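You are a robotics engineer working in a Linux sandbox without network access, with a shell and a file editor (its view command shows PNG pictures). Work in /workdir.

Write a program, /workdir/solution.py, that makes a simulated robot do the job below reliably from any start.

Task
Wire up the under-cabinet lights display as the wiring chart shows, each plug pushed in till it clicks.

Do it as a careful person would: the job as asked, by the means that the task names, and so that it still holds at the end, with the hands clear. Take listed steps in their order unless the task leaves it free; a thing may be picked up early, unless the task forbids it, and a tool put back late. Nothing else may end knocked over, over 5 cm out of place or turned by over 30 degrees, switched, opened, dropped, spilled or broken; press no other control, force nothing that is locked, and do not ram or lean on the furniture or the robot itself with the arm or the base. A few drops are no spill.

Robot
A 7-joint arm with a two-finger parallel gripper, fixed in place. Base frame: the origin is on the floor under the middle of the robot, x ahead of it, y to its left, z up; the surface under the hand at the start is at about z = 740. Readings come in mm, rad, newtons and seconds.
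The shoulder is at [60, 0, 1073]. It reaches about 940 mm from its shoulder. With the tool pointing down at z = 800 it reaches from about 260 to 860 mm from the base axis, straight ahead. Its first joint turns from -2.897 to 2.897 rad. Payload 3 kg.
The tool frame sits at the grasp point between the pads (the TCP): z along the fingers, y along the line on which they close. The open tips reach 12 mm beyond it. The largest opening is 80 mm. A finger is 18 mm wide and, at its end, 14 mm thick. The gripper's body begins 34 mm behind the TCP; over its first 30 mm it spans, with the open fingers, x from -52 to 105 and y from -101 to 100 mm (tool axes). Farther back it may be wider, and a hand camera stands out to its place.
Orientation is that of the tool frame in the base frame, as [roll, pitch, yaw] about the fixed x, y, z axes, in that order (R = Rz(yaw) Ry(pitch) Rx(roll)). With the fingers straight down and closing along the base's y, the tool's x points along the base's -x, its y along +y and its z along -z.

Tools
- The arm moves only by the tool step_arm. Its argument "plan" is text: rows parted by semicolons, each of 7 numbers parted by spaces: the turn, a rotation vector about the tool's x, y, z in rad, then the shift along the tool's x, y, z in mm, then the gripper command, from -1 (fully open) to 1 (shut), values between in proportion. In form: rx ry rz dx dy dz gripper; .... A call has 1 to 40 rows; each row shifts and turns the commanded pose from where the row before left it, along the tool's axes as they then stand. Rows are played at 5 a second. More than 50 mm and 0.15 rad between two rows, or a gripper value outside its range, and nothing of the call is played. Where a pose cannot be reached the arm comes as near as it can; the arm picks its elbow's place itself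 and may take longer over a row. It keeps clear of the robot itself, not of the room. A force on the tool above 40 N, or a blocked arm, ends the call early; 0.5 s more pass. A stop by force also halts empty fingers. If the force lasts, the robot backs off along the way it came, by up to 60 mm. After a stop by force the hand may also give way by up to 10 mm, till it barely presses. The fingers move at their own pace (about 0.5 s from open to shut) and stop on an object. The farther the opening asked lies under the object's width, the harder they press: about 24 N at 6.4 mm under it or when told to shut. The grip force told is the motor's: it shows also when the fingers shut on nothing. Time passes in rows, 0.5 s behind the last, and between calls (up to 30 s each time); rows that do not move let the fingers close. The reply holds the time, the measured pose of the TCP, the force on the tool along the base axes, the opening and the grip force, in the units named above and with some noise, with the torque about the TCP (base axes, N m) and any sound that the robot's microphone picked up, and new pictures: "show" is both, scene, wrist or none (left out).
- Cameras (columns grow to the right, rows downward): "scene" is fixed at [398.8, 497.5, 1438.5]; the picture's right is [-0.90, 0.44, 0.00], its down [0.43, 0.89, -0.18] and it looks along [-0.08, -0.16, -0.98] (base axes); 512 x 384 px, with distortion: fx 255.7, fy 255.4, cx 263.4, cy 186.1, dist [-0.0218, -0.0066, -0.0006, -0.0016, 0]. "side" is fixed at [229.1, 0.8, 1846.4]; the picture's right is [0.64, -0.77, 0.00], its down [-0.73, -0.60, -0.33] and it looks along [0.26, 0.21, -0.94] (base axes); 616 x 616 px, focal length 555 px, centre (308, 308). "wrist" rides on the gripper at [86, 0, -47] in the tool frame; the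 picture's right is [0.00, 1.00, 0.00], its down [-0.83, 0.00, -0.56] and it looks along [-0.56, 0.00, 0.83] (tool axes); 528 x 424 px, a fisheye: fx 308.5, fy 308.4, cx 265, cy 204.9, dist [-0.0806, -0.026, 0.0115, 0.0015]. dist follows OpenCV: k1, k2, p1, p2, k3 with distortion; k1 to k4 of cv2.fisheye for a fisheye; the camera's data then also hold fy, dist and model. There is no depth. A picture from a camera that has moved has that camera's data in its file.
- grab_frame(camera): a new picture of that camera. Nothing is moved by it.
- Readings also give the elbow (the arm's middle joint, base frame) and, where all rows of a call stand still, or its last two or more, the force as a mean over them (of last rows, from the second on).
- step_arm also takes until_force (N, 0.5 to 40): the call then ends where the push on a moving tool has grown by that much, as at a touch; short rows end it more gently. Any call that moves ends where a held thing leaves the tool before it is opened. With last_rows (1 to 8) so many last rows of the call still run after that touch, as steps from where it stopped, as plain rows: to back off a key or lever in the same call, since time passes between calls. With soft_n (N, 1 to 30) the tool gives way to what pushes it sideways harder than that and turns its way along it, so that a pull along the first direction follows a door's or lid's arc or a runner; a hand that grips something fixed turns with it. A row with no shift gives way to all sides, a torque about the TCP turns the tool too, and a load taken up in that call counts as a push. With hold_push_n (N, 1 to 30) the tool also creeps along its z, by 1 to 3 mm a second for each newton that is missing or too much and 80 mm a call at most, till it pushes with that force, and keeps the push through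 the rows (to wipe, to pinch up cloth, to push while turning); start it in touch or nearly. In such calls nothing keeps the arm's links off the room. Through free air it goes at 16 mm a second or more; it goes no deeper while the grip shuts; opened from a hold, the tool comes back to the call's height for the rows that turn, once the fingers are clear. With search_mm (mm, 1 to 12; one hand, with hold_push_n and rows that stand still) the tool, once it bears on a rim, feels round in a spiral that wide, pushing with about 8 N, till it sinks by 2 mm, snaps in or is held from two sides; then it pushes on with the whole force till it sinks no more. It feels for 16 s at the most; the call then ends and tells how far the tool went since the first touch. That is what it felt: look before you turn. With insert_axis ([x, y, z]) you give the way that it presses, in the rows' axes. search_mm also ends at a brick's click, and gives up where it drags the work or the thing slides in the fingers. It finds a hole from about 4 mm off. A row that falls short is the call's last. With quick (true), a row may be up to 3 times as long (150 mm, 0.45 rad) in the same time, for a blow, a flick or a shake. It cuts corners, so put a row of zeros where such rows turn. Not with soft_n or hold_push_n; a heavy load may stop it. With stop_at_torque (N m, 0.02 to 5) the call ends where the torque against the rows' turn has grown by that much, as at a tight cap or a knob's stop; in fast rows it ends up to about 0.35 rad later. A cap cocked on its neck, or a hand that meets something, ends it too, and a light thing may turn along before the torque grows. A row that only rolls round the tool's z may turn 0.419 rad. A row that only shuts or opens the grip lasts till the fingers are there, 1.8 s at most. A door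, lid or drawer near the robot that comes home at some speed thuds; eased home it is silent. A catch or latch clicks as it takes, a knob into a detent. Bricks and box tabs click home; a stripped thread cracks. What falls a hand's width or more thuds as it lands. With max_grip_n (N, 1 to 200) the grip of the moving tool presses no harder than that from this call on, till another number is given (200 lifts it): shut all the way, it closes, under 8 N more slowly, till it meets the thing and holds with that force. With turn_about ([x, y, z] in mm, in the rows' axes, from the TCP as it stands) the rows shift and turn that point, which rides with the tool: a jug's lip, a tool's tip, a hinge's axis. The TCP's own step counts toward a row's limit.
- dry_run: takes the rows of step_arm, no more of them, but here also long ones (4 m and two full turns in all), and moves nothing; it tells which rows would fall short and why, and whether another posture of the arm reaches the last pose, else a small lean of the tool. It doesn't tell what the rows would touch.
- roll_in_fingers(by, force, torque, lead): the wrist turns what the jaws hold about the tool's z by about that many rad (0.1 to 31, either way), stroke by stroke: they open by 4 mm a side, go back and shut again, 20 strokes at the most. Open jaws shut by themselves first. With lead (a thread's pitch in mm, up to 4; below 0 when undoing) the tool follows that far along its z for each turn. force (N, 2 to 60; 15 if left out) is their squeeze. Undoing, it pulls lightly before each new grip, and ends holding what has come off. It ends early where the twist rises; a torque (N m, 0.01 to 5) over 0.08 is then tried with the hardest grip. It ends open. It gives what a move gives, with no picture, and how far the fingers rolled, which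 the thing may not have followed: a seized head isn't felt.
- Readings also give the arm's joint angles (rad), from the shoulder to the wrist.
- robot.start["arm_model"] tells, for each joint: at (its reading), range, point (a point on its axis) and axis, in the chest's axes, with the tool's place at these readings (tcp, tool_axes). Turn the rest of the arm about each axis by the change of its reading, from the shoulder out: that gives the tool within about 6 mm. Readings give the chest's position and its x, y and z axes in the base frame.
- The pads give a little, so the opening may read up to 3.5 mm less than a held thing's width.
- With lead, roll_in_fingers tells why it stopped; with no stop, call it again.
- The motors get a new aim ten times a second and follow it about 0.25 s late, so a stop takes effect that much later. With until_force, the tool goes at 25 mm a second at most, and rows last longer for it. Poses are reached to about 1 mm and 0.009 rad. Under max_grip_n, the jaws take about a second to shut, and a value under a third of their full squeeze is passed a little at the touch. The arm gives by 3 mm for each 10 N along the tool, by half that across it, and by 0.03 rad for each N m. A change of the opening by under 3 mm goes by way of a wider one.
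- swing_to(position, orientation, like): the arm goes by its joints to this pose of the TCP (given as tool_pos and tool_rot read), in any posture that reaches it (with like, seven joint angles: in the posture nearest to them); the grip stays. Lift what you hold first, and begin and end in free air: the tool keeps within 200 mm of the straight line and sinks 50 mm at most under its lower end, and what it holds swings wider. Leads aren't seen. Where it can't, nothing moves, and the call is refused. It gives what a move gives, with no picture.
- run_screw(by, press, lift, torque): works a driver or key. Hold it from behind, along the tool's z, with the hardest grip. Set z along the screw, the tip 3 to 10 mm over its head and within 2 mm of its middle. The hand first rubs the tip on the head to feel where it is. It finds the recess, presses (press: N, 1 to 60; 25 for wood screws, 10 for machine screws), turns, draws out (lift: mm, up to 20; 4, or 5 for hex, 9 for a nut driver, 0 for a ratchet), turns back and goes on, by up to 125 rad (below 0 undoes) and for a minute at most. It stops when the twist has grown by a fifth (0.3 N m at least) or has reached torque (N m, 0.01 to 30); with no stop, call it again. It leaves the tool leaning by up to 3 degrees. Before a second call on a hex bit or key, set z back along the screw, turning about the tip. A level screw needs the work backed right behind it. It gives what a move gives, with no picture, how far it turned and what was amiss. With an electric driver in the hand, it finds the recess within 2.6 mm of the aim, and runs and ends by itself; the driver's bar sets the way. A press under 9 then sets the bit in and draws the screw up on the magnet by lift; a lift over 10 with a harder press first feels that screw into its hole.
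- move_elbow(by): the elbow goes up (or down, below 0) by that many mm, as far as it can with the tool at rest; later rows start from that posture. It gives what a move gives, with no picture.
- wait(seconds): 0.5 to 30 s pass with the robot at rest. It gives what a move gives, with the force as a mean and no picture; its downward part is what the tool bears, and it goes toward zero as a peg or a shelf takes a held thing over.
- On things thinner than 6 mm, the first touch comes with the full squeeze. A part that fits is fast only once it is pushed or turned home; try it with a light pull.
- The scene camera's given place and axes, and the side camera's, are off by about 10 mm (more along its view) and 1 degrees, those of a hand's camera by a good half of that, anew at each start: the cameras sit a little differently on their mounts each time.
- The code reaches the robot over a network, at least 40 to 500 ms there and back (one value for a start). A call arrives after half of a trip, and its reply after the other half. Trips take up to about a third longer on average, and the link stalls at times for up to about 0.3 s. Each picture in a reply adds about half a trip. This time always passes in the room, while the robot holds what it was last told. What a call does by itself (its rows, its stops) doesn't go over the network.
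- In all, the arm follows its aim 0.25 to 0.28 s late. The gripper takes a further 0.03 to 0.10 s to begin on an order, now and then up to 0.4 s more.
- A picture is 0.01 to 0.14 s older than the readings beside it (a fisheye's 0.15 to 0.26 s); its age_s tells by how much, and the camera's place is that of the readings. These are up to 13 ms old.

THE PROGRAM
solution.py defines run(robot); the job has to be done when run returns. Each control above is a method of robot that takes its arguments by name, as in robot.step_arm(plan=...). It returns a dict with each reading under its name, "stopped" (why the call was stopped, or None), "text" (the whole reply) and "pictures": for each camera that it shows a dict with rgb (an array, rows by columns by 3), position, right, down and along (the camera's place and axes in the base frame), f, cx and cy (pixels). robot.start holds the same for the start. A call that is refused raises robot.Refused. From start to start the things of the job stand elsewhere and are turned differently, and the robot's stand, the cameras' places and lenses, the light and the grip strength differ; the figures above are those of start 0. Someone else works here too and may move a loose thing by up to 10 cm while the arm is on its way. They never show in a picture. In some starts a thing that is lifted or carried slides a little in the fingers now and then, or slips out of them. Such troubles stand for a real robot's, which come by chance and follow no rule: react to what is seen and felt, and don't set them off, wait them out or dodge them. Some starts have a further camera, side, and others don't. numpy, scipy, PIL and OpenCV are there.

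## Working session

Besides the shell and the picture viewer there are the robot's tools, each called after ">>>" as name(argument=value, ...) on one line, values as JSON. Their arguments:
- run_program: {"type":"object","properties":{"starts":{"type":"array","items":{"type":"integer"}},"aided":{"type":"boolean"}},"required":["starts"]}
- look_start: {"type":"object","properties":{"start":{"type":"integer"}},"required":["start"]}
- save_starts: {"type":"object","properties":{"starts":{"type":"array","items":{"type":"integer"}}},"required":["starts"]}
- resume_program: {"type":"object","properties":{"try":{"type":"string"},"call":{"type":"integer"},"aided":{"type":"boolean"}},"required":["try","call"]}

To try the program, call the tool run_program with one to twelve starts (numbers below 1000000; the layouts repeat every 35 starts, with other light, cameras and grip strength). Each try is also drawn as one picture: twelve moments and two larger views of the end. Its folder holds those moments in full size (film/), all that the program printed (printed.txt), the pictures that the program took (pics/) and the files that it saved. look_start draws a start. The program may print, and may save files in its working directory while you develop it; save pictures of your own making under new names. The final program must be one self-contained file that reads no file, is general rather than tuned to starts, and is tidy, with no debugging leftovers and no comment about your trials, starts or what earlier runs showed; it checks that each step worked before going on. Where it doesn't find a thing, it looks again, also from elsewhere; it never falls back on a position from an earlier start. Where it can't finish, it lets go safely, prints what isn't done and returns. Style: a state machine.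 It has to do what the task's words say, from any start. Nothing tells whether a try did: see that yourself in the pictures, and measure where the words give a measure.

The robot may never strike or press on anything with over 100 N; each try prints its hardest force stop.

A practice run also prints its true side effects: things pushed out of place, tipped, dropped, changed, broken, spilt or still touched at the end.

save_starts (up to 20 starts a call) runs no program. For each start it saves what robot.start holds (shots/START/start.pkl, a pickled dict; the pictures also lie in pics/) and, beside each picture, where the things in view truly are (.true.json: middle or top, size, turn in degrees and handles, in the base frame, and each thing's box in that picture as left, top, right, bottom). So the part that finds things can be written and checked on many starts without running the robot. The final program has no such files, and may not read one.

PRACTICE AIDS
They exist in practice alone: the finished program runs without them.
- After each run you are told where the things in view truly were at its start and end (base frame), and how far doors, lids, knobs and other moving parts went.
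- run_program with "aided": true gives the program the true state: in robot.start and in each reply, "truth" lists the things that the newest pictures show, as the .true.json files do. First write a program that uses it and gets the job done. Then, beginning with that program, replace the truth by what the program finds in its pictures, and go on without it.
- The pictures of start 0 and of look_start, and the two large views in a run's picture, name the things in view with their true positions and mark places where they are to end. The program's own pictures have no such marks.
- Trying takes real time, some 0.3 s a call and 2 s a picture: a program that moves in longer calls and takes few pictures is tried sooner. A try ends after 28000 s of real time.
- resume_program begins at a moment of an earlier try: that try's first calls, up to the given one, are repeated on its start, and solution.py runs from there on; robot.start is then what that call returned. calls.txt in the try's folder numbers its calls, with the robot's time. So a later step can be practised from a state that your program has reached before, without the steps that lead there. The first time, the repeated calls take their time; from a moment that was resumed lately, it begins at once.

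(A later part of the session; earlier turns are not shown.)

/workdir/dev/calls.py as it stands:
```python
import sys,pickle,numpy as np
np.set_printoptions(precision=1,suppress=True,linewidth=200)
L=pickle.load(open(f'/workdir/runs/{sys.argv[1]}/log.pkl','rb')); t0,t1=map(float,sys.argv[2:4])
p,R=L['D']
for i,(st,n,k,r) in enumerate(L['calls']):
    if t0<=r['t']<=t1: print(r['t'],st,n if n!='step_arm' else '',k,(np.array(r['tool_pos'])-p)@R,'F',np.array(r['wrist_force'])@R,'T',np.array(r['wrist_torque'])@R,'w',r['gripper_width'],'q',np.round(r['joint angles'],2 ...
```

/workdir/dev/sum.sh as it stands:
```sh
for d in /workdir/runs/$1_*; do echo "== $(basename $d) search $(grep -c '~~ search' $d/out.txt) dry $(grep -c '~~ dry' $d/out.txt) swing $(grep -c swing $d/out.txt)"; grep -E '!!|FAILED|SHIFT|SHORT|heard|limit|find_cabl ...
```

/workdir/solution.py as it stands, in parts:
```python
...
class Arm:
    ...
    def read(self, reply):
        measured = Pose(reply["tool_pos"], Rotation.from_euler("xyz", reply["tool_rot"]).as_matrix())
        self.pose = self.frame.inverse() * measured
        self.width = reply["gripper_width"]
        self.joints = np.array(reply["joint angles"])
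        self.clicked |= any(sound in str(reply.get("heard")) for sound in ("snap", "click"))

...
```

>>> resume_program(try="019_start8", call=346)

```text
start 8: the program ran to its end; ended at 696 s after 9 calls; force stops 0; side effects: none; picture: runs/021_start8/film.png
truly, at the start (base frame, mm): black lead middle [394.0, 347.0, 743.0]; black plug middle [421.0, 241.0, 746.0], turned 175.0 degrees; black plug middle [349.0, 247.0, 746.0], turned 175.0 degrees; green lead middle [601.0, 270.0, 743.0]; green plug middle [655.0, 175.0, 746.0], turned -170.0 degrees; green plug middle [584.0, 162.0, 746.0], turned -170.0 degrees; red lead middle [561.0, -580.0, 743.0]; red plug middle [514.0, -482.0, 746.0], turned 6.0 degrees; red plug middle [586.0, -474.0, 746.0], turned 6.0 degrees; yellow lead middle [319.0, 190.0, 743.0]; yellow plug middle [340.0, 76.0, 746.0], turned 156.0 degrees; yellow plug middle [274.0, 105.0, 746.0], turned 156.0 degrees; blue lead middle [370.0, -569.0, 743.0]; blue plug middle [304.0, -482.0, 746.0], turned 18.0 degrees; blue plug middle [372.0, -460.0, 746.0], turned 18.0 degrees
truly, at the end (base frame, mm): black lead middle [394.0, 347.0, 743.0]; black plug middle [421.0, 241.0, 746.0], turned 175.0 degrees; black plug middle [349.0, 247.0, 746.0], turned 175.0 degrees; green lead middle [245.0, -22.0, 743.0]; green plug middle [321.0, 77.0, 746.0], turned -54.0 degrees; green plug middle [359.0, -73.0, 748.0], turned -97.0 degrees; red lead middle [331.0, -197.0, 761.0]; red plug middle [416.0, -87.0, 785.0], turned -89.0 degrees; red plug middle [416.0, -304.0, 785.0], turned -90.0 degrees; yellow lead middle [233.0, 195.0, 743.0]; yellow plug middle [346.0, 178.0, 746.0], turned -140.0 degrees;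 yellow plug middle [278.0, 95.0, 746.0], turned -152.0 degrees; blue lead middle [327.0, -270.0, 762.0]; blue plug middle [416.0, -177.0, 785.0], turned -90.0 degrees; blue plug middle [416.0, -370.0, 785.0], turned -90.0 degrees; wiring chart middle [711.0, -126.0, 873.0], turned -74.0 degrees
```

```bash
cd /workdir; cat runs/021*/out.txt | cut -c1-200
```

```text
(195.7 -75.5 52.8|-109 -7) [ 1.9 -0.2 -2.5  2.8 -1.7  0.1  1.4] 202.37155778278097 [ 126.3 -369.   333. ]
   ~~ dry w 1, 2, 3, 5, 6, 7, 8, 9 (row 1: the arm would meet the robot's body; short by 17.0 mm and 0.07 rad; another posture of the arm reaches the last pose)
   ~~ dry  3, 4, 5, 7, 8, 9, 10, 11 (row 1: the arm would meet the robot's body; short by 10.0 mm and 0.0 rad; another posture of the arm reaches the last pose)
   ~~ dry row 1, 2, 3, 7, 8 (row 1: the arm would meet the robot's body; short by 26.0 mm and 0.07 rad; another posture of the arm reaches the last pose)
## at (203.8 -46.5 81.7|-110 -7) [ 2.  -0.1 -2.4  3.  -0.7  0.   0.6]
   ~~ dry row 1, 2 (row 1: the arm can't take that pose from this posture; short by 20.0 mm and 0.07 rad; another posture of the arm reaches the last pose)
## at (245.6 -30.7 250.9|-90 0) [ 2.2  0.6 -2.5  2.8  0.4  0.9 -0.7]
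   swing [-0.4 -0.5  0.   2.8  0.   0.8 -0.3]
## end (245.0 -30.1 250.1|-90 -0) [-0.4 -0.5  0.   2.8  0.   0.8 -0.3]
```

```bash
cd /workdir; cat src/*.py dev/wrap.py > solution.py; python3 -c "import ast;ast.parse(open('solution.py').read())"
```

```text
(no output)
```

>>> run_program(starts=[101,2102,32313,434,54515,656,7067,87818,989,110020])

```text
start 101: the program ran to its end; ended at 986 s after 514 calls; force stops 0; side effects: none; picture: runs/022_start101/film.png
truly, at the start (base frame, mm): black lead middle [395.0, 306.0, 743.0]; black plug middle [449.0, 211.0, 746.0], turned -169.0 degrees; black plug middle [378.0, 198.0, 746.0], turned -169.0 degrees; green lead middle [606.0, 264.0, 743.0]; green plug middle [645.0, 162.0, 746.0], turned -178.0 degrees; green plug middle [573.0, 160.0, 746.0], turned -178.0 degrees; red lead middle [558.0, -590.0, 743.0]; red plug middle [539.0, -483.0, 746.0], turned -9.0 degrees; red plug middle [610.0, -495.0, 746.0], turned -9.0 degrees; yellow lead middle [271.0, 136.0, 743.0]; yellow plug middle [317.0, 36.0, 746.0], turned -175.0 degrees; yellow plug middle [245.0, 30.0, 746.0], turned -175.0 degrees; blue lead middle [345.0, -501.0, 743.0]; blue plug middle [318.0, -395.0, 746.0], turned -5.0 degrees; blue plug middle [390.0, -402.0, 746.0], turned -5.0 degrees
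truly, at the end (base frame, mm): black lead middle [316.0, 42.0, 763.0]; black plug middle [416.0, 75.0, 785.0], turned -90.0 degrees; black plug middle [416.0, 11.0, 785.0], turned -90.0 degrees; green lead middle [316.0, -67.0, 763.0]; green plug middle [416.0, -39.0, 785.0], turned -90.0 degrees; green plug middle [416.0, -92.0, 785.0], turned -90.0 degrees; red lead middle [332.0, -246.0, 762.0]; red plug middle [416.0, -137.0, 785.0], turned -89.0 degrees; red plug middle [416.0, -354.0, 785.0], turned -90.0 degrees; yellow lead middle [329.0, -231.0, 766.0]; yellow plug middle [416.0, -288.0, 785.0], turned -90.0 degrees; yellow plug middle [416.0, -182.0, 785.0], turned -90.0 degrees; blue lead middle [327.0, -323.0, 761.0]; blue plug middle [416.0, -227.0, 785.0], turned -90.0 degrees; blue plug middle [416.0, -420.0, 785.0], turned -90.0 degrees; wiring chart middle [662.0, -224.0, 873.0], turned -91.0 degrees

start 2102: the program ran to its end; ended at 746 s after 444 calls; force stops 0; side effects: none; picture: runs/022_start2102/film.png
truly, at the start (base frame, mm): black lead middle [70.0, 636.0, 743.0]; black plug middle [160.0, 575.0, 746.0], turned -143.0 degrees; black plug middle [103.0, 532.0, 746.0], turned -143.0 degrees; green lead middle [126.0, 734.0, 743.0]; green plug middle [229.0, 698.0, 746.0], turned -129.0 degrees; green plug middle [184.0, 642.0, 746.0], turned -129.0 degrees; red lead middle [808.0, 48.0, 743.0]; red plug middle [742.0, 136.0, 746.0], turned 18.0 degrees; red plug middle [811.0, 158.0, 746.0], turned 18.0 degrees; yellow lead middle [133.0, 460.0, 743.0]; yellow plug middle [234.0, 413.0, 746.0], turned -137.0 degrees; yellow plug middle [182.0, 364.0, 746.0], turned -137.0 degrees; blue lead middle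 [697.0, 6.0, 743.0]; blue plug middle [590.0, 26.0, 746.0], turned 60.0 degrees; blue plug middle [626.0, 88.0, 746.0], turned 60.0 degrees
truly, at the end (base frame, mm): black lead middle [193.0, 395.0, 763.0]; black plug middle [241.0, 488.0, 785.0], turned -45.0 degrees; black plug middle [286.0, 443.0, 785.0], turned -45.0 degrees; green lead middle [271.0, 318.0, 763.0]; green plug middle [321.0, 408.0, 785.0], turned -45.0 degrees; green plug middle [359.0, 370.0, 785.0], turned -45.0 degrees; red lead middle [408.0, 202.0, 761.0]; red plug middle [391.0, 338.0, 784.0], turned -45.0 degrees; red plug middle [544.0, 185.0, 785.0], turned -45.0 degrees; yellow lead middle [394.0, 196.0, 763.0]; yellow plug middle [423.0, 307.0, 785.0], turned -45.0 degrees; yellow plug middle [498.0, 232.0, 785.0], turned -45.0 degrees; blue lead middle [459.0, 144.0, 763.0]; blue plug middle [454.0, 275.0, 784.0], turned -45.0 degrees; blue plug middle [591.0, 138.0, 785.0], turned -46.0 degrees; wiring chart middle [541.0, 554.0, 873.0], turned -43.0 degrees

start 32313: the program ran to its end; ended at 817 s after 563 calls; force stops 0; side effects: none; picture: runs/022_start32313/film.png
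truly, at the start (base frame, mm): black lead middle [394.0, 347.0, 743.0]; black plug middle [421.0, 241.0, 746.0], turned 175.0 degrees; black plug middle [349.0, 247.0, 746.0], turned 175.0 degrees; green lead middle [601.0, 270.0, 743.0]; green plug middle [655.0, 175.0, 746.0], turned -170.0 degrees; green plug middle [584.0, 162.0, 746.0], turned -170.0 degrees; red lead middle [561.0, -580.0, 743.0]; red plug middle [514.0, -482.0, 746.0], turned 6.0 degrees; red plug middle [586.0, -474.0, 746.0], turned 6.0 degrees; yellow lead middle [319.0, 190.0, 743.0]; yellow plug middle [340.0, 76.0, 746.0], turned 156.0 degrees; yellow plug middle [274.0, 105.0, 746.0], turned 156.0 degrees; blue lead middle [370.0, -569.0, 743.0]; blue plug middle [304.0, -482.0, 746.0], turned 18.0 degrees; blue plug middle [372.0, -460.0, 746.0], turned 18.0 degrees
truly, at the end (base frame, mm): black lead middle [316.0, 93.0, 763.0]; black plug middle [416.0, 125.0, 785.0], turned -91.0 degrees; black plug middle [416.0, 62.0, 785.0], turned -90.0 degrees; green lead middle [316.0, -13.0, 763.0]; green plug middle [416.0, 12.0, 785.0], turned -90.0 degrees; green plug middle [416.0, -42.0, 785.0], turned -90.0 degrees; red lead middle [333.0, -203.0, 764.0]; red plug middle [415.0, -87.0, 784.0], turned -90.0 degrees; red plug middle [416.0, -304.0, 785.0], turned -90.0 degrees; yellow lead middle [323.0, -209.0, 762.0]; yellow plug middle [416.0, -132.0, 785.0], turned -90.0 degrees; yellow plug middle [416.0, -238.0, 785.0], turned -90.0 degrees; blue lead middle [327.0, -276.0, 762.0]; blue plug middle [416.0, -177.0, 785.0], turned -90.0 degrees; blue plug middle [416.0, -370.0, 785.0], turned -90.0 degrees; wiring chart middle [711.0, -126.0, 873.0], turned -74.0 degrees

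start 434: the program ran to its end; ended at 897 s after 480 calls; force stops 0; side effects: none; picture: runs/022_start434/film.png
truly, at the start (base frame, mm): black lead middle [381.0, 337.0, 745.0]; black plug middle [357.0, 229.0, 746.0], turned 145.0 degrees; black plug middle [297.0, 270.0, 746.0], turned 145.0 degrees; green lead middle [649.0, 505.0, 743.0]; green plug middle [701.0, 409.0, 746.0], turned -171.0 degrees; green plug middle [629.0, 397.0, 746.0], turned -171.0 degrees; red lead middle [517.0, -465.0, 743.0]; red plug middle [475.0, -364.0, 747.0], turned 3.0 degrees; red plug middle [547.0, -360.0, 746.0], turned 3.0 degrees; yellow lead middle [322.0, 454.0, 743.0]; yellow plug middle [374.0, 358.0, 746.0], turned -171.0 degrees; yellow plug middle [303.0, 347.0, 746.0], turned -171.0 degrees; blue lead middle [459.0, -344.0, 743.0]; blue plug middle [381.0, -268.0, 746.0], turned 27.0 degrees; blue plug middle [445.0, -236.0, 746.0], turned 27.0 degrees; wiring chart middle [712.0, -41.0, 873.0], turned -100.0 degrees
truly, at the end (base frame, mm): black lead middle [366.0, 238.0, 763.0]; black plug middle [466.0, 275.0, 785.0], turned -90.0 degrees; black plug middle [466.0, 212.0, 785.0], turned -90.0 degrees; green lead middle [366.0, 136.0, 763.0]; green plug middle [466.0, 162.0, 785.0], turned -90.0 degrees; green plug middle [466.0, 108.0, 785.0], turned -91.0 degrees; red lead middle [382.0, -46.0, 762.0]; red plug middle [466.0, 63.0, 785.0], turned -90.0 degrees; red plug middle [466.0, -154.0, 785.0], turned -90.0 degrees; yellow lead middle [379.0, -34.0, 765.0]; yellow plug middle [466.0, -88.0, 785.0], turned -91.0 degrees; yellow plug middle [466.0, 18.0, 785.0], turned -90.0 degrees; blue lead middle [377.0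, -123.0, 763.0]; blue plug middle [466.0, -27.0, 785.0], turned -90.0 degrees; blue plug middle [466.0, -220.0, 786.0], turned -90.0 degrees; wiring chart middle [712.0, -41.0, 873.0], turned -100.0 degrees

start 54515: the program ran to its end; ended at 733 s after 463 calls; force stops 0; side effects: none; picture: runs/022_start54515/film.png
truly, at the start (base frame, mm): black lead middle [156.0, 649.0, 743.0]; black plug middle [249.0, 591.0, 746.0], turned -141.0 degrees; black plug middle [192.0, 546.0, 746.0], turned -141.0 degrees; green lead middle [304.0, 738.0, 743.0]; green plug middle [373.0, 654.0, 746.0], turned -160.0 degrees; green plug middle [306.0, 629.0, 746.0], turned -160.0 degrees; red lead middle [853.0, 23.0, 743.0]; red plug middle [763.0, 85.0, 746.0], turned 36.0 degrees; red plug middle [821.0, 128.0, 746.0], turned 36.0 degrees; yellow lead middle [146.0, 440.0, 743.0]; yellow plug middle [254.0, 425.0, 746.0], turned -117.0 degrees; yellow plug middle [221.0, 361.0, 746.0], turned -117.0 degrees; blue lead middle [650.0, -13.0, 743.0]; blue plug middle [562.0, 51.0, 746.0], turned 34.0 degrees; blue plug middle [622.0, 92.0, 746.0], turned 35.0 degrees
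truly, at the end (base frame, mm): black lead middle [263.0, 395.0, 763.0]; black plug middle [312.0, 489.0, 785.0], turned -45.0 degrees; black plug middle [356.0, 444.0, 785.0], turned -45.0 degrees; green lead middle [341.0, 318.0, 762.0]; green plug middle [392.0, 408.0, 785.0], turned -45.0 degrees; green plug middle [430.0, 370.0, 784.0], turned -45.0 degrees; red lead middle [479.0, 202.0, 760.0]; red plug middle [461.0, 338.0, 784.0], turned -45.0 degrees; red plug middle [615.0, 185.0, 784.0], turned -45.0 degrees; yellow lead middle [462.0, 199.0, 762.0]; yellow plug middle [493.0, 307.0, 785.0], turned -45.0 degrees; yellow plug middle [568.0, 232.0, 784.0], turned -45.0 degrees; blue lead middle [530.0, 144.0, 762.0]; blue plug middle [525.0, 275.0, 785.0], turned -45.0 degrees; blue plug middle [662.0, 138.0, 785.0], turned -45.0 degrees; wiring chart middle [703.0, 391.0, 873.0], turned -48.0 degrees

start 656: the program ran to its end; ended at 712 s after 458 calls; force stops 0; side effects: none; picture: runs/022_start656/film.png
truly, at the start (base frame, mm): black lead middle [90.0, 684.0, 743.0]; black plug middle [155.0, 597.0, 746.0], turned -162.0 degrees; black plug middle [87.0, 575.0, 746.0], turned -162.0 degrees; green lead middle [133.0, 776.0, 743.0]; green plug middle [242.0, 782.0, 746.0], turned -106.0 degrees; green plug middle [222.0, 713.0, 746.0], turned -106.0 degrees; red lead middle [801.0, 81.0, 743.0]; red plug middle [700.0, 121.0, 746.0], turned 50.0 degrees; red plug middle [746.0, 176.0, 746.0], turned 50.0 degrees; yellow lead middle [142.0, 473.0, 743.0]; yellow plug middle [196.0, 377.0, 746.0], turned -170.0 degrees; yellow plug middle [125.0, 365.0, 746.0], turned -170.0 degrees; blue lead middle [626.0,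 -47.0, 743.0]; blue plug middle [551.0, 32.0, 746.0], turned 24.0 degrees; blue plug middle [617.0, 61.0, 746.0], turned 24.0 degrees; wiring chart middle [552.0, 626.0, 873.0], turned -52.0 degrees
truly, at the end (base frame, mm): black lead middle [159.0, 430.0, 763.0]; black plug middle [206.0, 524.0, 785.0], turned -45.0 degrees; black plug middle [250.0, 479.0, 785.0], turned -45.0 degrees; green lead middle [235.0, 353.0, 763.0]; green plug middle [286.0, 444.0, 785.0], turned -45.0 degrees; green plug middle [324.0, 406.0, 785.0], turned -45.0 degrees; red lead middle [374.0, 237.0, 762.0]; red plug middle [356.0, 374.0, 785.0], turned -45.0 degrees; red plug middle [509.0, 220.0, 785.0], turned -45.0 degrees; yellow lead middle [356.0, 234.0, 762.0]; yellow plug middle [387.0, 342.0, 785.0], turned -44.0 degrees; yellow plug middle [462.0, 267.0, 785.0], turned -45.0 degrees; blue lead middle [424.0, 179.0, 762.0]; blue plug middle [419.0, 310.0, 785.0], turned -45.0 degrees; blue plug middle [555.0, 174.0, 785.0], turned -45.0 degrees; wiring chart middle [552.0, 626.0, 873.0], turned -52.0 degrees

start 7067: the program ran to its end; ended at 1126 s after 609 calls; force stops 0; side effects: none; picture: runs/022_start7067/film.png
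truly, at the start (base frame, mm): black lead middle [528.0, 309.0, 744.0]; black plug middle [563.0, 206.0, 746.0], turned -180.0 degrees; black plug middle [492.0, 205.0, 747.0], turned 179.0 degrees; green lead middle [547.0, 328.0, 743.0]; green plug middle [594.0, 228.0, 746.0], turned -172.0 degrees; green plug middle [522.0, 222.0, 746.0], turned -178.0 degrees; red lead middle [359.0, -523.0, 743.0]; red plug middle [325.0, -419.0, 746.0], turned -1.0 degrees; red plug middle [397.0, -420.0, 746.0], turned -1.0 degrees; yellow lead middle [457.0, 268.0, 743.0]; yellow plug middle [430.0, 162.0, 746.0], turned 146.0 degrees; yellow plug middle [370.0, 202.0, 746.0], turned 146.0 degrees; blue lead middle [391.0, -591.0, 744.0]; blue plug middle [355.0, -488.0, 747.0], turned 0.0 degrees; blue plug middle [427.0, -489.0, 746.0], turned 0.0 degrees; wiring chart middle [691.0, -102.0, 873.0], turned -80.0 degrees
truly, at the end (base frame, mm): black lead middle [366.0, 43.0, 762.0]; black plug middle [466.0, 75.0, 785.0], turned -90.0 degrees; black plug middle [466.0, 12.0, 785.0], turned -90.0 degrees; green lead middle [366.0, -63.0, 763.0]; green plug middle [466.0, -38.0, 785.0], turned -90.0 degrees; green plug middle [466.0, -92.0, 785.0], turned -90.0 degrees; red lead middle [384.0, -248.0, 776.0]; red plug middle [466.0, -354.0, 784.0], turned -90.0 degrees; red plug middle [466.0, -137.0, 786.0], turned -90.0 degrees; yellow lead middle [367.0, -232.0, 762.0]; yellow plug middle [466.0, -182.0, 785.0], turned -90.0 degrees; yellow plug middle [466.0, -288.0, 785.0], turned -90.0 degrees; blue lead middle [377.0, -327.0, 764.0]; blue plug middle [466.0, -227.0, 785.0], turned -90.0 degrees; blue plug middle [466.0, -420.0, 785.0], turned -90.0 degrees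; wiring chart middle [691.0, -102.0, 873.0], turned -80.0 degrees

start 87818: the program ran to its end; ended at 774 s after 449 calls; force stops 0; side effects: none; picture: runs/022_start87818/film.png
truly, at the start (base frame, mm): black lead middle [90.0, 700.0, 743.0]; black plug middle [190.0, 654.0, 746.0], turned -134.0 degrees; black plug middle [139.0, 603.0, 747.0], turned -134.0 degrees; green lead middle [283.0, 744.0, 743.0]; green plug middle [391.0, 759.0, 746.0], turned -101.0 degrees; green plug middle [377.0, 688.0, 746.0], turned -101.0 degrees; red lead middle [824.0, 154.0, 743.0]; red plug middle [718.0, 178.0, 746.0], turned 58.0 degrees; red plug middle [756.0, 239.0, 746.0], turned 58.0 degrees; yellow lead middle [151.0, 594.0, 743.0]; yellow plug middle [219.0, 509.0, 746.0], turned -160.0 degrees; yellow plug middle [152.0, 485.0, 746.0], turned -160.0 degrees; blue lead middle [583.0, 128.0, 743.0]; blue plug middle [474.0, 129.0, 746.0], turned 70.0 degrees; blue plug middle [498.0, 197.0, 746.0], turned 70.0 degrees; wiring chart middle [691.0, 518.0, 873.0], turned -45.0 degrees
truly, at the end (base frame, mm): black lead middle [193.0, 466.0, 763.0]; black plug middle [241.0, 559.0, 785.0], turned -45.0 degrees; black plug middle [286.0, 514.0, 785.0], turned -45.0 degrees; green lead middle [272.0, 388.0, 763.0]; green plug middle [321.0, 479.0, 785.0], turned -45.0 degrees; green plug middle [359.0, 441.0, 785.0], turned -45.0 degrees; red lead middle [409.0, 273.0, 761.0]; red plug middle [391.0, 409.0, 785.0], turned -45.0 degrees; red plug middle [544.0, 256.0, 785.0], turned -45.0 degrees; yellow lead middle [390.0, 270.0, 763.0]; yellow plug middle [423.0, 377.0, 785.0], turned -45.0 degrees; yellow plug middle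 [498.0, 302.0, 785.0], turned -45.0 degrees; blue lead middle [459.0, 215.0, 763.0]; blue plug middle [455.0, 346.0, 785.0], turned -45.0 degrees; blue plug middle [591.0, 209.0, 785.0], turned -45.0 degrees; wiring chart middle [691.0, 518.0, 873.0], turned -45.0 degrees

start 989: the program ran to its end; ended at 694 s after 465 calls; force stops 0; side effects: none; picture: runs/022_start989/film.png
truly, at the start (base frame, mm): black lead middle [420.0, 227.0, 743.0]; black plug middle [387.0, 123.0, 746.0], turned 143.0 degrees; black plug middle [329.0, 166.0, 746.0], turned 143.0 degrees; green lead middle [611.0, 346.0, 743.0]; green plug middle [630.0, 238.0, 746.0], turned 171.0 degrees; green plug middle [559.0, 250.0, 746.0], turned 171.0 degrees; red lead middle [656.0, -516.0, 743.0]; red plug middle [574.0, -444.0, 746.0], turned 30.0 degrees; red plug middle [636.0, -408.0, 746.0], turned 30.0 degrees; yellow lead middle [332.0, 364.0, 743.0]; yellow plug middle [356.0, 257.0, 746.0], turned 173.0 degrees; yellow plug middle [285.0, 266.0, 746.0], turned 173.0 degrees; blue lead middle [447.0, -480.0, 743.0]; blue plug middle [379.0, -395.0, 746.0], turned 19.0 degrees; blue plug middle [447.0, -371.0, 746.0], turned 19.0 degrees
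truly, at the end (base frame, mm): black lead middle [366.0, 142.0, 763.0]; black plug middle [466.0, 175.0, 785.0], turned -90.0 degrees; black plug middle [466.0, 112.0, 785.0], turned -90.0 degrees; green lead middle [366.0, 37.0, 762.0]; green plug middle [466.0, 62.0, 785.0], turned -90.0 degrees; green plug middle [466.0, 8.0, 785.0], turned -90.0 degrees; red lead middle [381.0, -146.0, 761.0]; red plug middle [466.0, -37.0, 785.0], turned -90.0 degrees; red plug middle [465.0, -254.0, 784.0], turned -90.0 degrees; yellow lead middle [367.0, -136.0, 763.0]; yellow plug middle [466.0, -82.0, 785.0], turned -90.0 degrees; yellow plug middle [466.0, -188.0, 785.0], turned -90.0 degrees; blue lead middle [377.0, -223.0, 763.0]; blue plug middle [466.0, -127.0, 785.0], turned -91.0 degrees; blue plug middle [466.0, -320.0, 785.0], turned -90.0 degrees; wiring chart middle [712.0, -133.0, 873.0], turned -95.0 degrees

start 110020: the program ran to its end; ended at 688 s after 460 calls; force stops 0; side effects: none; picture: runs/022_start110020/film.png
truly, at the start (base frame, mm): black lead middle [435.0, 344.0, 743.0]; black plug middle [464.0, 245.0, 746.0], turned 171.0 degrees; black plug middle [388.0, 239.0, 746.0], turned 176.0 degrees; green lead middle [663.0, 515.0, 743.0]; green plug middle [725.0, 426.0, 746.0], turned -165.0 degrees; green plug middle [656.0, 406.0, 746.0], turned -165.0 degrees; red lead middle [666.0, -404.0, 743.0]; red plug middle [615.0, -308.0, 746.0], turned 9.0 degrees; red plug middle [686.0, -297.0, 746.0], turned 9.0 degrees; yellow lead middle [438.0, 414.0, 744.0]; yellow plug middle [427.0, 307.0, 746.0], turned 157.0 degrees; yellow plug middle [380.0, 326.0, 746.0], turned 165.0 degrees; blue lead middle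 [409.0, -281.0, 743.0]; blue plug middle [397.0, -172.0, 746.0], turned -13.0 degrees; blue plug middle [467.0, -189.0, 746.0], turned -13.0 degrees; wiring chart middle [770.0, 102.0, 873.0], turned -106.0 degrees
truly, at the end (base frame, mm): black lead middle [416.0, 241.0, 763.0]; black plug middle [516.0, 275.0, 785.0], turned -90.0 degrees; black plug middle [516.0, 211.0, 785.0], turned -90.0 degrees; green lead middle [416.0, 135.0, 762.0]; green plug middle [515.0, 162.0, 784.0], turned -90.0 degrees; green plug middle [516.0, 108.0, 785.0], turned -89.0 degrees; red lead middle [436.0, -40.0, 766.0]; red plug middle [516.0, 63.0, 785.0], turned -90.0 degrees; red plug middle [516.0, -154.0, 785.0], turned -90.0 degrees; yellow lead middle [417.0, -37.0, 762.0]; yellow plug middle [516.0, 18.0, 785.0], turned -90.0 degrees; yellow plug middle [516.0, -88.0, 784.0], turned -90.0 degrees; blue lead middle [427.0, -124.0, 762.0]; blue plug middle [516.0, -27.0, 785.0], turned -89.0 degrees; blue plug middle [516.0, -220.0, 785.0], turned -90.0 degrees; wiring chart middle [770.0, 102.0, 873.0], turned -106.0 degrees
```

```bash
cd /workdir; bash dev/sum.sh 022 170 14
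```

```text
== 022_start101 search 0 dry 0 swing 6
422 v38 take FAILED yellow at (464 -146 26|-15 -7) 21 []
!! TAKE: the hand met something on its way down
452 v40 take FAILED yellow at (457 -146 15|-66 -7) 16 []
!! TAKE: the fingers do not hold the lead as they should
479 v42 choose_shift [1s] yellow->5 None skew 0.00 tilt -0.00 z 12 cost 2 SHIFT th 4 at [ 460 -186 12.9] to (494 -126 6|62 0)
== 022_start110020 search 1 dry 0 swing 2
== 022_start2102 search 3 dry 0 swing 2
== 022_start32313 search 2 dry 0 swing 4
327 v40 take FAILED yellow at (210 -78 18|-76 -7) 14 []
!! TAKE: the fingers do not hold the lead as they should
352 v42 choose_shift [1s] yellow->5 None skew 0.00 tilt 0.30 z 15 cost 7 SHIFT th 4 at [ 334 -173 15. ] to (197 -106 6|137 0)
385 v44 choose_shift [2s] yellow->5 None skew 0.00 tilt 0.30 z 15 cost 6 SHIFT th 4 at [ 332 -164. 15. ] to (236 -153 6|162 0)
420 v47 choose_shift [1s] yellow->5 None skew -0.30 tilt -0.00 z 17 cost 19 SHIFT th 13 at [ 249 -107 17. ] to (304 -82 6|80 0)
== 022_start434 search 2 dry 0 swing 3
 ~~ heard thud
== 022_start54515 search 1 dry 0 swing 3
== 022_start656 search 1 dry 0 swing 3
== 022_start7067 search 7 dry 0 swing 4
270 v30 push_in FAILED red at (203 -24 59|-90 -7) 12 []
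!! PUSH_IN: the plug did not click in
274 v31 lay_down [0s] 
352 v34 push_in FAILED red at (430 -19 55|-91 -4) 12 []
!! PUSH_IN: the plug did not click in
355 v35 lay_down [0s] 
460 v46 choose_shift [1s] black->1 (-1, -31, -117) skew -0.55 tilt -0.00 z 17 cost 9 SHIFT th 13 at [-134 12 17. ] to (-235 -91 6|-54 0)
== 022_start87818 search 1 dry 0 swing 3
== 022_start989 search 2 dry 0 swing 2
```

```bash
cd /workdir; sed -n 3,42p runs/022_start7067/out.txt | tr -s ' ' | cut -c1-150; echo; grep -n -B6 -A6 thud runs/022_start434/out.txt | tr -s ' ' | cut -c1-150; cat dev/v.py
```

```text
48 v14 look_at_sockets [6s] [(4, 1, 308, 0.5), (8, -1, 335, 0.5)]
67 v17 find_plug [2s] red (494.9 -155.1 6.4|180 0) {'blue'} NEXT_LEAD
72 v18 look_at_sockets [5s] [(6, 1, 398, 0.5), (9, -1, 401, 0.5)]
85 v20 find_plug [2s] blue (564.6 -52.4 6.4|180 0) CHOOSE_GRIP
93 v20 choose_grip [0s] blue->9 (-1, 401, -117) skew 0.00 tilt 0.12 z 15.6 cost 0.0
100 v21 take [0s] w 12.6 q [-1. 0.7 0.1 1.9 0. 0.7 -2.6]
116 v21 bring_lead [0s] 
121 v21 carry [0s] w 12.6 q [-0.9 0.5 0.1 2.2 0.1 0.4 -1. ]
129 v21 push_in [0s] []
138 v23 find_plug [0s] blue (402.2 -97.6 6.4|123 0) CHOOSE_GRIP
143 v23 choose_grip [0s] blue->6 None skew -0.20 tilt 0.12 z 15.6 cost 0.3
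152 v24 take [0s] w 12.4 q [-0.9 0.3 0.1 2.5 0.4 0.2 -1.5]
158 v24 carry [0s] w 12.4 q [-0.5 0.3 0. 2.6 0.3 0.1 -0.8]
165 v24 push_in [0s] []
173 v26 look_at_sockets [6s] [(4, 1, 308, 7.1), (8, -1, 255, 3.2)]
194 v29 find_plug [3s] red (437.5 -131.7 6.4|162 0) {'blue'} CHOOSE_GRIP
201 v29 choose_grip [0s] red->4 (1, 308, -117) skew 0.20 tilt 0.12 z 18.0 cost 3.5
211 v30 take [0s] w 12.3 q [-0.9 0.4 -0. 2.4 0.2 0.4 -2.6]
226 v30 bring_lead [0s] 
232 v30 carry [0s] w 12.3 q [-0.6 0.3 0.2 2.7 -0.3 0. -0.2]
 ~~ search 5 [0.0, 5.2, 2.2] None
 ~~ search 10 [0.1, 5.3, 1.3] None
270 v30 push_in FAILED red at (203.0 -24.4 59.8|-90 -7) 12.3 [] [-0.6 0.3 0.2 2.7 -0.2 0.1 -0.2]
!! PUSH_IN: the plug did not click in
270 v30 recover [0s] 
274 v31 lay_down [0s] 
283 v31 shift [0s] 
292 v33 find_plug [2s] red (368.9 -79.2 6.5|57 0) {'blue'} CHOOSE_GRIP
298 v33 choose_grip [0s] red->8 (-1, 255, -117) skew 0.37 tilt 0.12 z 15.6 cost 1.0
309 v34 take [0s] w 12.6 q [-1.3 0.4 0.4 2.6 -0.6 0.1 -0.1]
323 v34 bring_lead [0s] 
329 v34 carry [0s] w 12.6 q [-1.3 0.5 0.5 2.3 -0.5 0.3 -0.4]
 ~~ stopped in row 3: it sank and bears again, or is held from two sides; the commanded pose i
 ~~ search 5 [1.2, -0.2, 0.4] None
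 ~~ stopped in row 3: it sank and bears again, or is held from two sides; the commanded pose i
 ~~ search 10 [0.6, 0.4, 0.4] None
352 v34 push_in FAILED red at (430.2 -19.1 55.4|-91 -4) 12.6 [] [-1.3 0.5 0.5 2.3 -0.4 0.4 -0.4]
!! PUSH_IN: the plug did not click in
352 v34 recover [0s] 
355 v35 lay_down [0s] 

44-456 v45 look_at_sockets [7s] [(1, 1, 179, 6.5), (1, -1, -31, 3.6)]
45-474 v47 find_plug [3s] black (5.1 -182.5 6.5|-35 0) {'yellow'} NEXT_LEAD
46-480 v48 look_at_sockets [8s] [(7, 1, 579, 8.7), (7, -1, 209, 14.5)]
47-500 v50 find_plug [2s] yellow (-82.3 -106.0 6.5|9 -0) {'black'} CHOOSE_GRIP
48-507 v50 choose_grip [0s] yellow->7 (1, 579, -117) skew 0.20 tilt 0.12 z 18.0 cost 2.7
49-515 v51 take [0s] w 11.9 q [ 1.5 0.5 -0.6 2.4 0.3 0.4 1.9]
50: ~~ heard thud
51-538 v51 bring_lead [0s] 
52-545 v51 carry [0s] w 11.9 q [ 1.2 -1.4 -1.8 2.7 -1.8 1.2 0.7]
53-553 v51 push_in [0s] []
54- swing [ 0.1 -0.4 0. 2.7 0. 0.8 0.1]
55-569 v53 find_plug [1s] yellow (562.3 -117.6 6.5|30 0) {'black'} CHOOSE_GRIP
56-578 v53 choose_grip [0s] yellow->5 None skew -0.37 tilt 0.12 z 15.6 cost 1.0
import sys; sys.path.insert(0,'/workdir/dev')
from data import *
# v.py cols run:i,j,tk ...   (t = top view)
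ims=[];lab=[]
for a in sys.argv[2:]:
    run,idx=a.split(':'); L=next(logs(run)); room=Room([]); room.chart=Pose(*L['chart'])
    for i in idx.split(','):
        k=int(i.lstrip('t')); v=L['V'][k][2]
        if i[0]=='t':
            room.filled=L['filled'][k]; top=TopView(v,room); rgb,_=v.sample(top.points); im=cv2.resize(bgr(rgb*(0.55+0.45*top.table[...,None]))[::-1],(424,424))
        else: im=bgr(v.rgb)[::-1,::-1]
        im=np.ascontiguousarray(im); ims.append(cv2.copyMakeBorder(im,0,max(0,424-im.shape[0]),0,max(0,528-im.shape[1]),0)[:424,:528]); lab.append(run[9:]+':'+i)
cv2.imwrite('/workdir/v/a.png',mont(ims,int(sys.argv[1]),lab))
```

```bash
cd /workdir; python3 dev/v.py 3 022_start7067:29,30,31,33,34,35; python3 dev/calls.py 022_start7067 200 355 | cut -c1-170
```

```text
201.4 choose_grip  {} [ 442.8 -133.6   52.9] F [-0.5 -0.5  0.4] T [-0.  0.  0.] w 24.9 q [-0.87, 0.36, -0.04, 2.44, 0.24, 0.44, -2.58] 
202.4 take  {} [ 441.4 -132.8   52.7] F [ 0.2  0.6 -0.3] T [-0.  0. -0.] w 24.9 q [-0.87, 0.36, -0.04, 2.44, 0.24, 0.44, -2.58] 
205.3 take  {'until_force': 3.0} [ 440.7 -131.3   21.4] F [-0.2 -0.2  0. ] T [ 0. -0.  0.] w 24.9 q [-0.88, 0.45, -0.01, 2.42, 0.26, 0.38, -2.6] 
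206.7 take  {'until_force': 3.0} [ 440.9 -131.1   19.7] F [-0.   0.1  1.6] T [-0.  0.  0.] w 24.2 q [-0.88, 0.45, -0.01, 2.41, 0.26, 0.37, -2.6] 
208.1 take  {'until_force': 3.0} [ 441.1 -130.9   18.5] F [ 0.3 -0.3  1.3] T [ 0. -0.  0.] w 24.2 q [-0.88, 0.46, -0.01, 2.41, 0.26, 0.37, -2.6] 
209.3 take  {} [ 440.8 -131.    18. ] F [0.2 1.  0.4] T [ 0. -0. -0.] w 12.3 q [-0.88, 0.46, -0.01, 2.41, 0.26, 0.37, -2.6] 
210.7 take  {} [ 440.5 -132.4   54.2] F [0.3 0.4 0.1] T [-0. -0. -0.] w 12.3 q [-0.87, 0.35, -0.03, 2.44, 0.23, 0.45, -2.57] 
219.8 bring_lead  {} [288.9 -56.5 393.1] F [ 0.1  0.2 -1.1] T [ 0.  0. -0.] w 12.3 q [-0.93, -0.52, 0.33, 2.42, 0.26, 1.13, -0.75] 
226.4 bring_lead  {} [ 214.7 -117.3   58.9] F [-0.5 -0.1 -0.6] T [-0.  0.  0.] w 12.3 q [-0.81, 0.12, 0.36, 2.92, 0.06, 0.08, -0.52] 
229.5 carry  {} [214.6 -36.1  54. ] F [-0.1 -0.8  1. ] T [-0.1 -0.   0. ] w 12.3 q [-0.65, 0.26, 0.22, 2.74, -0.26, 0.04, -0.19] 
230.4 carry  {} [213.  -36.2  56.7] F [0.5 0.2 0. ] T [ 0. -0.  0.] w 12.3 q [-0.65, 0.26, 0.23, 2.74, -0.25, 0.04, -0.19] 
231.4 carry  {} [212.  -36.3  55.3] F [-0.5  0.2 -0.3] T [ 0. -0. -0.] w 12.3 q [-0.64, 0.26, 0.22, 2.74, -0.25, 0.04, -0.18] 
232.4 carry  {} [212.8 -36.   56.3] F [-0.1  0.3  1.1] T [0. 0. 0.] w 12.3 q [-0.65, 0.26, 0.23, 2.74, -0.25, 0.04, -0.19] 
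236.1 push_in  {'until_force': 14.0} [213.3 -24.3  56.1] F [ 0.1 -1.9  1.3] T [0. 0. 0.] w 12.3 q [-0.63, 0.27, 0.22, 2.71, -0.25, 0.06, -0.18] stopped in row 14: the for
253.5 push_in  {'hold_push_n': 18, 'search_mm': 5, 'insert_axis': [-0.992786502041542, -0.006007813124187685, 0.11974501052479969]} [208.3 -24.3  58.4] F [-0.1 -8.3 -2.7]
270.5 push_in  {'hold_push_n': 18, 'search_mm': 10, 'insert_axis': [-0.9937236828442128, -0.004275879184755717, 0.11178085261677187]} [203.  -24.4  59.8] F [-1.2 -5.6 -1.
273.2 lay_down  {'until_force': 20.0} [204.1 -55.9  59.6] F [-0.7 -0.1 -0.3] T [ 0. -0.  0.] w 12.3 q [-0.67, 0.21, 0.26, 2.81, -0.21, 0.02, -0.22] 
274.4 lay_down  {} [203.9 -55.7  59.5] F [ 0.  -0.9 -0.2] T [ 0.  0. -0.] w 12.3 q [-0.67, 0.21, 0.26, 2.81, -0.21, 0.02, -0.22] 
277.8 shift  {'until_force': 5.0} [194.6 -76.1  29.9] F [-0.3  0.4  0.9] T [0. 0. 0.] w 12.3 q [-0.48, 0.31, 0.06, 2.85, -0.23, -0.14, -0.2] 
279.2 shift  {'until_force': 3.0} [193.8 -75.8  27.5] F [ 0.8 -0.5  1.9] T [-0. -0.  0.] w 12.3 q [-0.47, 0.32, 0.05, 2.84, -0.22, -0.15, -0.2] stopped in row 2: the forc
280.2 shift  {} [193.9 -75.9  29.3] F [0.2 0.3 0. ] T [-0. -0.  0.] w 12.3 q [-0.48, 0.31, 0.06, 2.85, -0.22, -0.14, -0.2] 
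281.4 shift  {} [193.8 -75.8  29.2] F [-0.3 -0.4 -0.2] T [-0. -0.  0.] w 22.3 q [-0.48, 0.31, 0.06, 2.85, -0.22, -0.14, -0.2] 
282.8 shift  {} [196.4 -75.1  64.8] F [-0.4  0.1  0.6] T [-0. -0. -0.] w 22.3 q [-0.72, 0.16, 0.3, 2.88, -0.24, -0.02, -0.2] 
286.2 find_plug  {} [211.9 -23.2 131. ] F [ 0.7 -0.7 -0.5] T [ 0.  0. -0.] w 22.3 q [-1.13, 0.33, 0.8, 2.29, -0.25, 1.14, 0.2] 
287.6 find_plug  {} [211.9 -23.2 130.9] F [ 0.5 -0.7  0.6] T [0. 0. 0.] w 79.7 q [-1.13, 0.33, 0.8, 2.29, -0.25, 1.14, 0.2] 
291.4 find_plug  {} [373.6 -27.2 132.4] F [-0.7  0.7 -0.5] T [-0.  0.  0.] w 79.7 q [-1.21, 0.47, 0.68, 2.07, -0.56, 1.24, -0.18] 
292.4 find_plug  {} [373.3 -27.1 132.5] F [-0.3  0.3 -0.1] T [0. 0. 0.] w 79.7 q [-1.21, 0.46, 0.68, 2.07, -0.56, 1.24, -0.18] 
297.9 choose_grip  {} [368.1 -84.3  49. ] F [ 0.2  0.4 -0.7] T [ 0. -0. -0.] w 28.5 q [-1.28, 0.38, 0.42, 2.59, -0.59, 0.14, -0.11] 
298.8 take  {} [367.6 -82.5  51.6] F [-0.2 -0.6  0.3] T [-0.  0. -0.] w 28.5 q [-1.29, 0.37, 0.43, 2.59, -0.58, 0.15, -0.11] 
299.8 take  {} [367.  -81.6  51.4] F [-0.7  0.1  0.1] T [0. 0. 0.] w 28.5 q [-1.29, 0.37, 0.43, 2.58, -0.58, 0.15, -0.11] 
300.8 take  {} [368.4 -81.1  49.8] F [-0.2 -0.5  0.2] T [-0.  0.  0.] w 28.5 q [-1.28, 0.38, 0.43, 2.58, -0.59, 0.15, -0.11] 
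303.7 take  {'until_force': 3.0} [368.5 -81.   19.6] F [ 0.1 -0.4  0.8] T [ 0.  0. -0.] w 28.5 q [-1.14, 0.46, 0.27, 2.54, -0.67, 0.08, -0.03] 
305.1 take  {'until_force': 3.0} [367.6 -81.5  17.1] F [ 0.4  0.4 -0.1] T [0. 0. 0.] w 28.5 q [-1.13, 0.47, 0.26, 2.54, -0.68, 0.07, -0.03] 
306.3 take  {'until_force': 3.0} [368.5 -81.1  15.1] F [-0.1  0.1 -0.3] T [-0. -0. -0.] w 28.5 q [-1.13, 0.48, 0.25, 2.53, -0.68, 0.07, -0.02] 
307.4 take  {} [368.5 -81.2  15.1] F [-0.8  0.1  0.8] T [0. 0. 0.] w 12.6 q [-1.13, 0.48, 0.25, 2.53, -0.68, 0.07, -0.02] 
308.8 take  {} [368.6 -80.4  50.1] F [-0.2 -0.3 -0.3] T [ 0. -0.  0.] w 12.6 q [-1.28, 0.38, 0.42, 2.58, -0.58, 0.15, -0.11] 
317.9 bring_lead  {} [276.4 -56.  347.3] F [-0.7 -0.  -0.1] T [ 0.  0. -0.] w 12.6 q [-1.39, -0.67, 0.77, 2.5, 0.58, 1.14, -0.96] 
322.7 bring_lead  {} [ 348.4 -117.8   60.6] F [-1.5 -0.7 -0.6] T [-0.  0. -0.] w 12.6 q [-1.43, 0.28, 0.55, 2.72, -0.46, 0.12, -0.45] 
326.4 carry  {} [429.9 -37.3  52.4] F [ 1.1 -0.3 -0.4] T [-0.  0.  0.] w 12.6 q [-1.32, 0.5, 0.48, 2.34, -0.48, 0.3, -0.44] 
327.4 carry  {} [430.2 -35.9  52.5] F [ 0.4  0.6 -1.2] T [ 0.  0. -0.] w 12.6 q [-1.32, 0.51, 0.48, 2.34, -0.47, 0.31, -0.44] 
328.4 carry  {} [430.2 -36.1  52.6] F [-0.1  0.3  1.1] T [ 0. -0. -0.] w 12.6 q [-1.32, 0.51, 0.48, 2.34, -0.47, 0.31, -0.44] 
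329.4 carry  {} [429.8 -35.1  54.9] F [-0.1 -0.5  0.4] T [-0.  0. -0.] w 12.6 q [-1.32, 0.5, 0.49, 2.34, -0.47, 0.31, -0.44] 
333.0 push_in  {'until_force': 14.0} [430.3 -21.1  54.5] F [ 0.4  0.6 -0.3] T [-0.  0. -0.] w 12.6 q [-1.32, 0.53, 0.51, 2.3, -0.49, 0.34, -0.41] stopped in row 14: the f
344.2 push_in  {'hold_push_n': 18, 'search_mm': 5, 'insert_axis': [-0.9939459990283512, 0.0038938211817204234, 0.1098006792881446]} [430.4 -19.8  55.2] F [ 0.8  0.5 -0.8]
351.5 push_in  {'hold_push_n': 18, 'search_mm': 10, 'insert_axis': [-0.99565641818886, -0.007660690453300184, 0.09278798812943737]} [430.2 -19.1  55.4] F [-0.4 -1.4  0.8]
354.1 lay_down  {'until_force': 20.0} [429.5 -54.   54.5] F [-0.4 -0.2 -0.9] T [ 0.  0. -0.] w 12.6 q [-1.35, 0.48, 0.5, 2.36, -0.44, 0.37, -0.48] 
```

View /workdir/v/a.png

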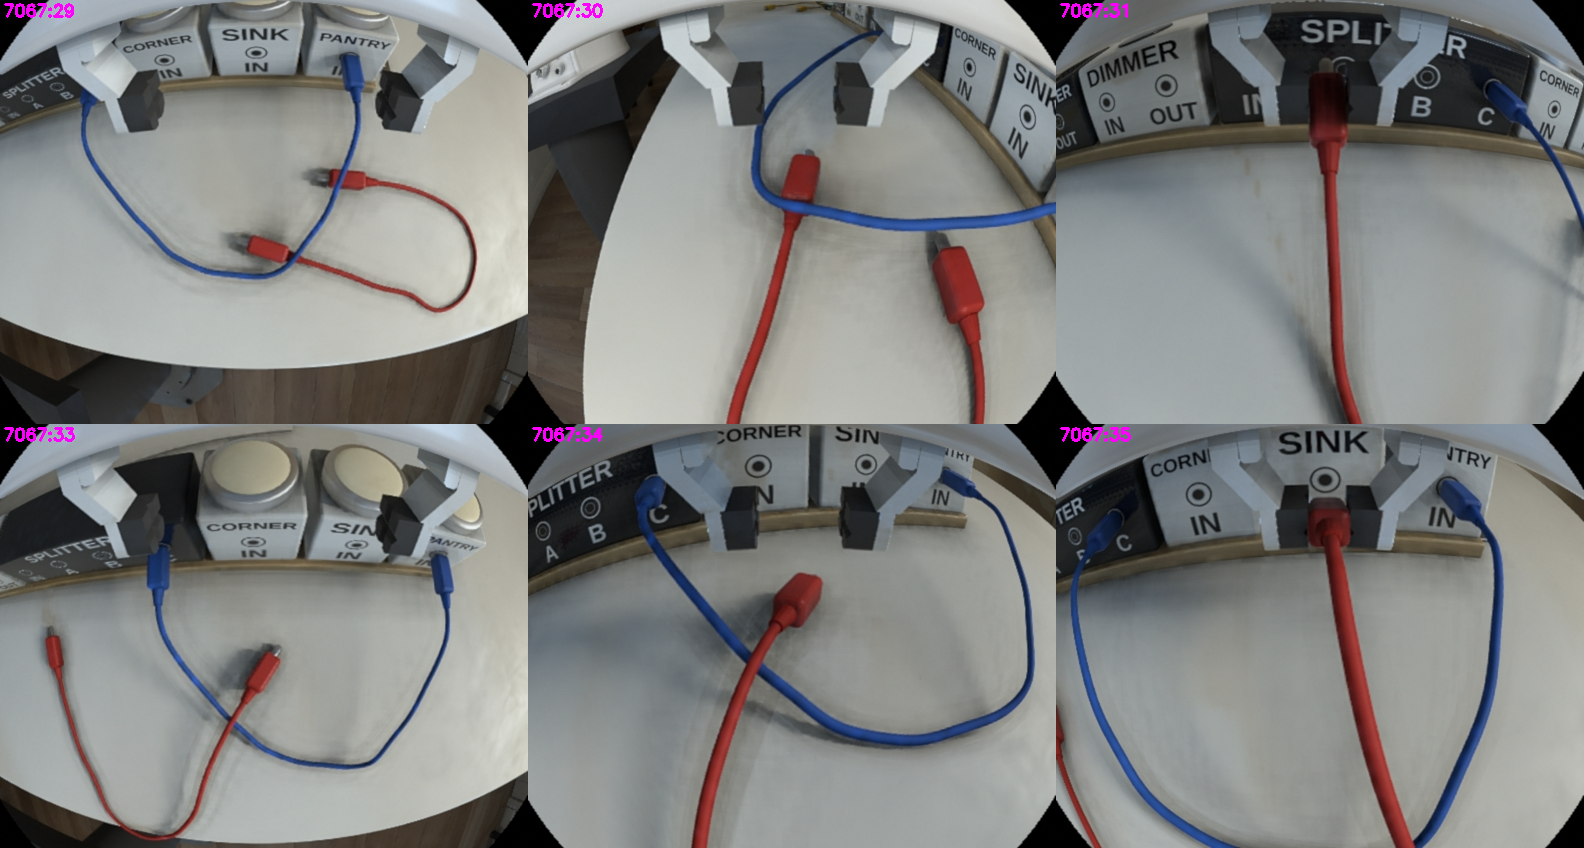

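```bash
cd /workdir; grep -E 'yellow|look_at' runs/022_start101/out.txt | tr -s ' ' | cut -c1-130 | head -12; grep -E 'yellow|look_at' runs/022_start32313/out.txt | tr -s ' ' | cut -c1-130 | head -9; python3 dev/v.py 3 022_start101:37,39,42 022_start32313:39,42,47
```

```text
57 v14 look_at_sockets [5s] [(4, 1, 328, 0.7), (8, -1, 335, 0.5)]
191 v22 look_at_sockets [5s] [(6, 1, 478, 3.2), (9, -1, 401, 13.7)]
308 v30 look_at_sockets [5s] [(7, 1, 579, 8.7), (7, -1, 149, 11.0)]
334 v33 find_plug [2s] yellow (40.0 -113.4 6.5|5 -0) CHOOSE_GRIP
344 v33 choose_grip [0s] yellow->7 (1, 579, -117) skew -0.20 tilt 0.33 z 16.9 cost 5.1
410 v37 find_plug [1s] yellow (459.8 -146.5 6.5|164 0) CHOOSE_GRIP
418 v37 choose_grip [0s] yellow->5 None skew 0.00 tilt 0.12 z 15.6 cost 0.0
422 v38 take FAILED yellow at (464.3 -146.8 26.0|-15 -7) 21.1 [] [-1.2 0.4 0.1 2.5 0.1 0.3 -2.5]
437 v39 find_plug [1s] yellow (456.7 -143.3 6.6|102 0) CHOOSE_GRIP
443 v39 choose_grip [0s] yellow->5 None skew 0.20 tilt 0.12 z 15.6 cost 4.3
452 v40 take FAILED yellow at (457.7 -146.7 15.2|-66 -7) 16.9 [] [-1. 0.4 0. 2.5 0.5 0.2 -1.9]
467 v41 find_plug [1s] yellow (454.9 -143.3 6.6|102 0) CHOOSE_GRIP
40 v14 look_at_sockets [5s] [(4, 1, 368, 1.4), (8, -1, 335, 0.8)]
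135 v22 look_at_sockets [6s] [(6, 1, 478, 3.2), (9, -1, 401, 14.8)]
231 v31 look_at_sockets [5s] [(7, 1, 579, 8.7), (7, -1, 149, 13.4)]
254 v35 find_plug [3s] yellow (50.1 -90.6 6.5|-24 -0) CHOOSE_GRIP
262 v35 choose_grip [0s] yellow->7 (-1, 149, -90) skew 0.20 tilt 0.33 z 16.9 cost 5.4
308 v39 find_plug [1s] yellow (209.6 -74.2 6.5|116 0) CHOOSE_GRIP
314 v39 choose_grip [0s] yellow->5 None skew -0.20 tilt 0.12 z 18.0 cost 8.6
327 v40 take FAILED yellow at (210.8 -78.6 18.4|-76 -7) 14.6 [] [ 1.1 0.6 -1. 2.8 1.9 0.5 -1.9]
341 v41 find_plug [0s] yellow (205.7 -74.7 6.5|117 0) CHOOSE_GRIP
```

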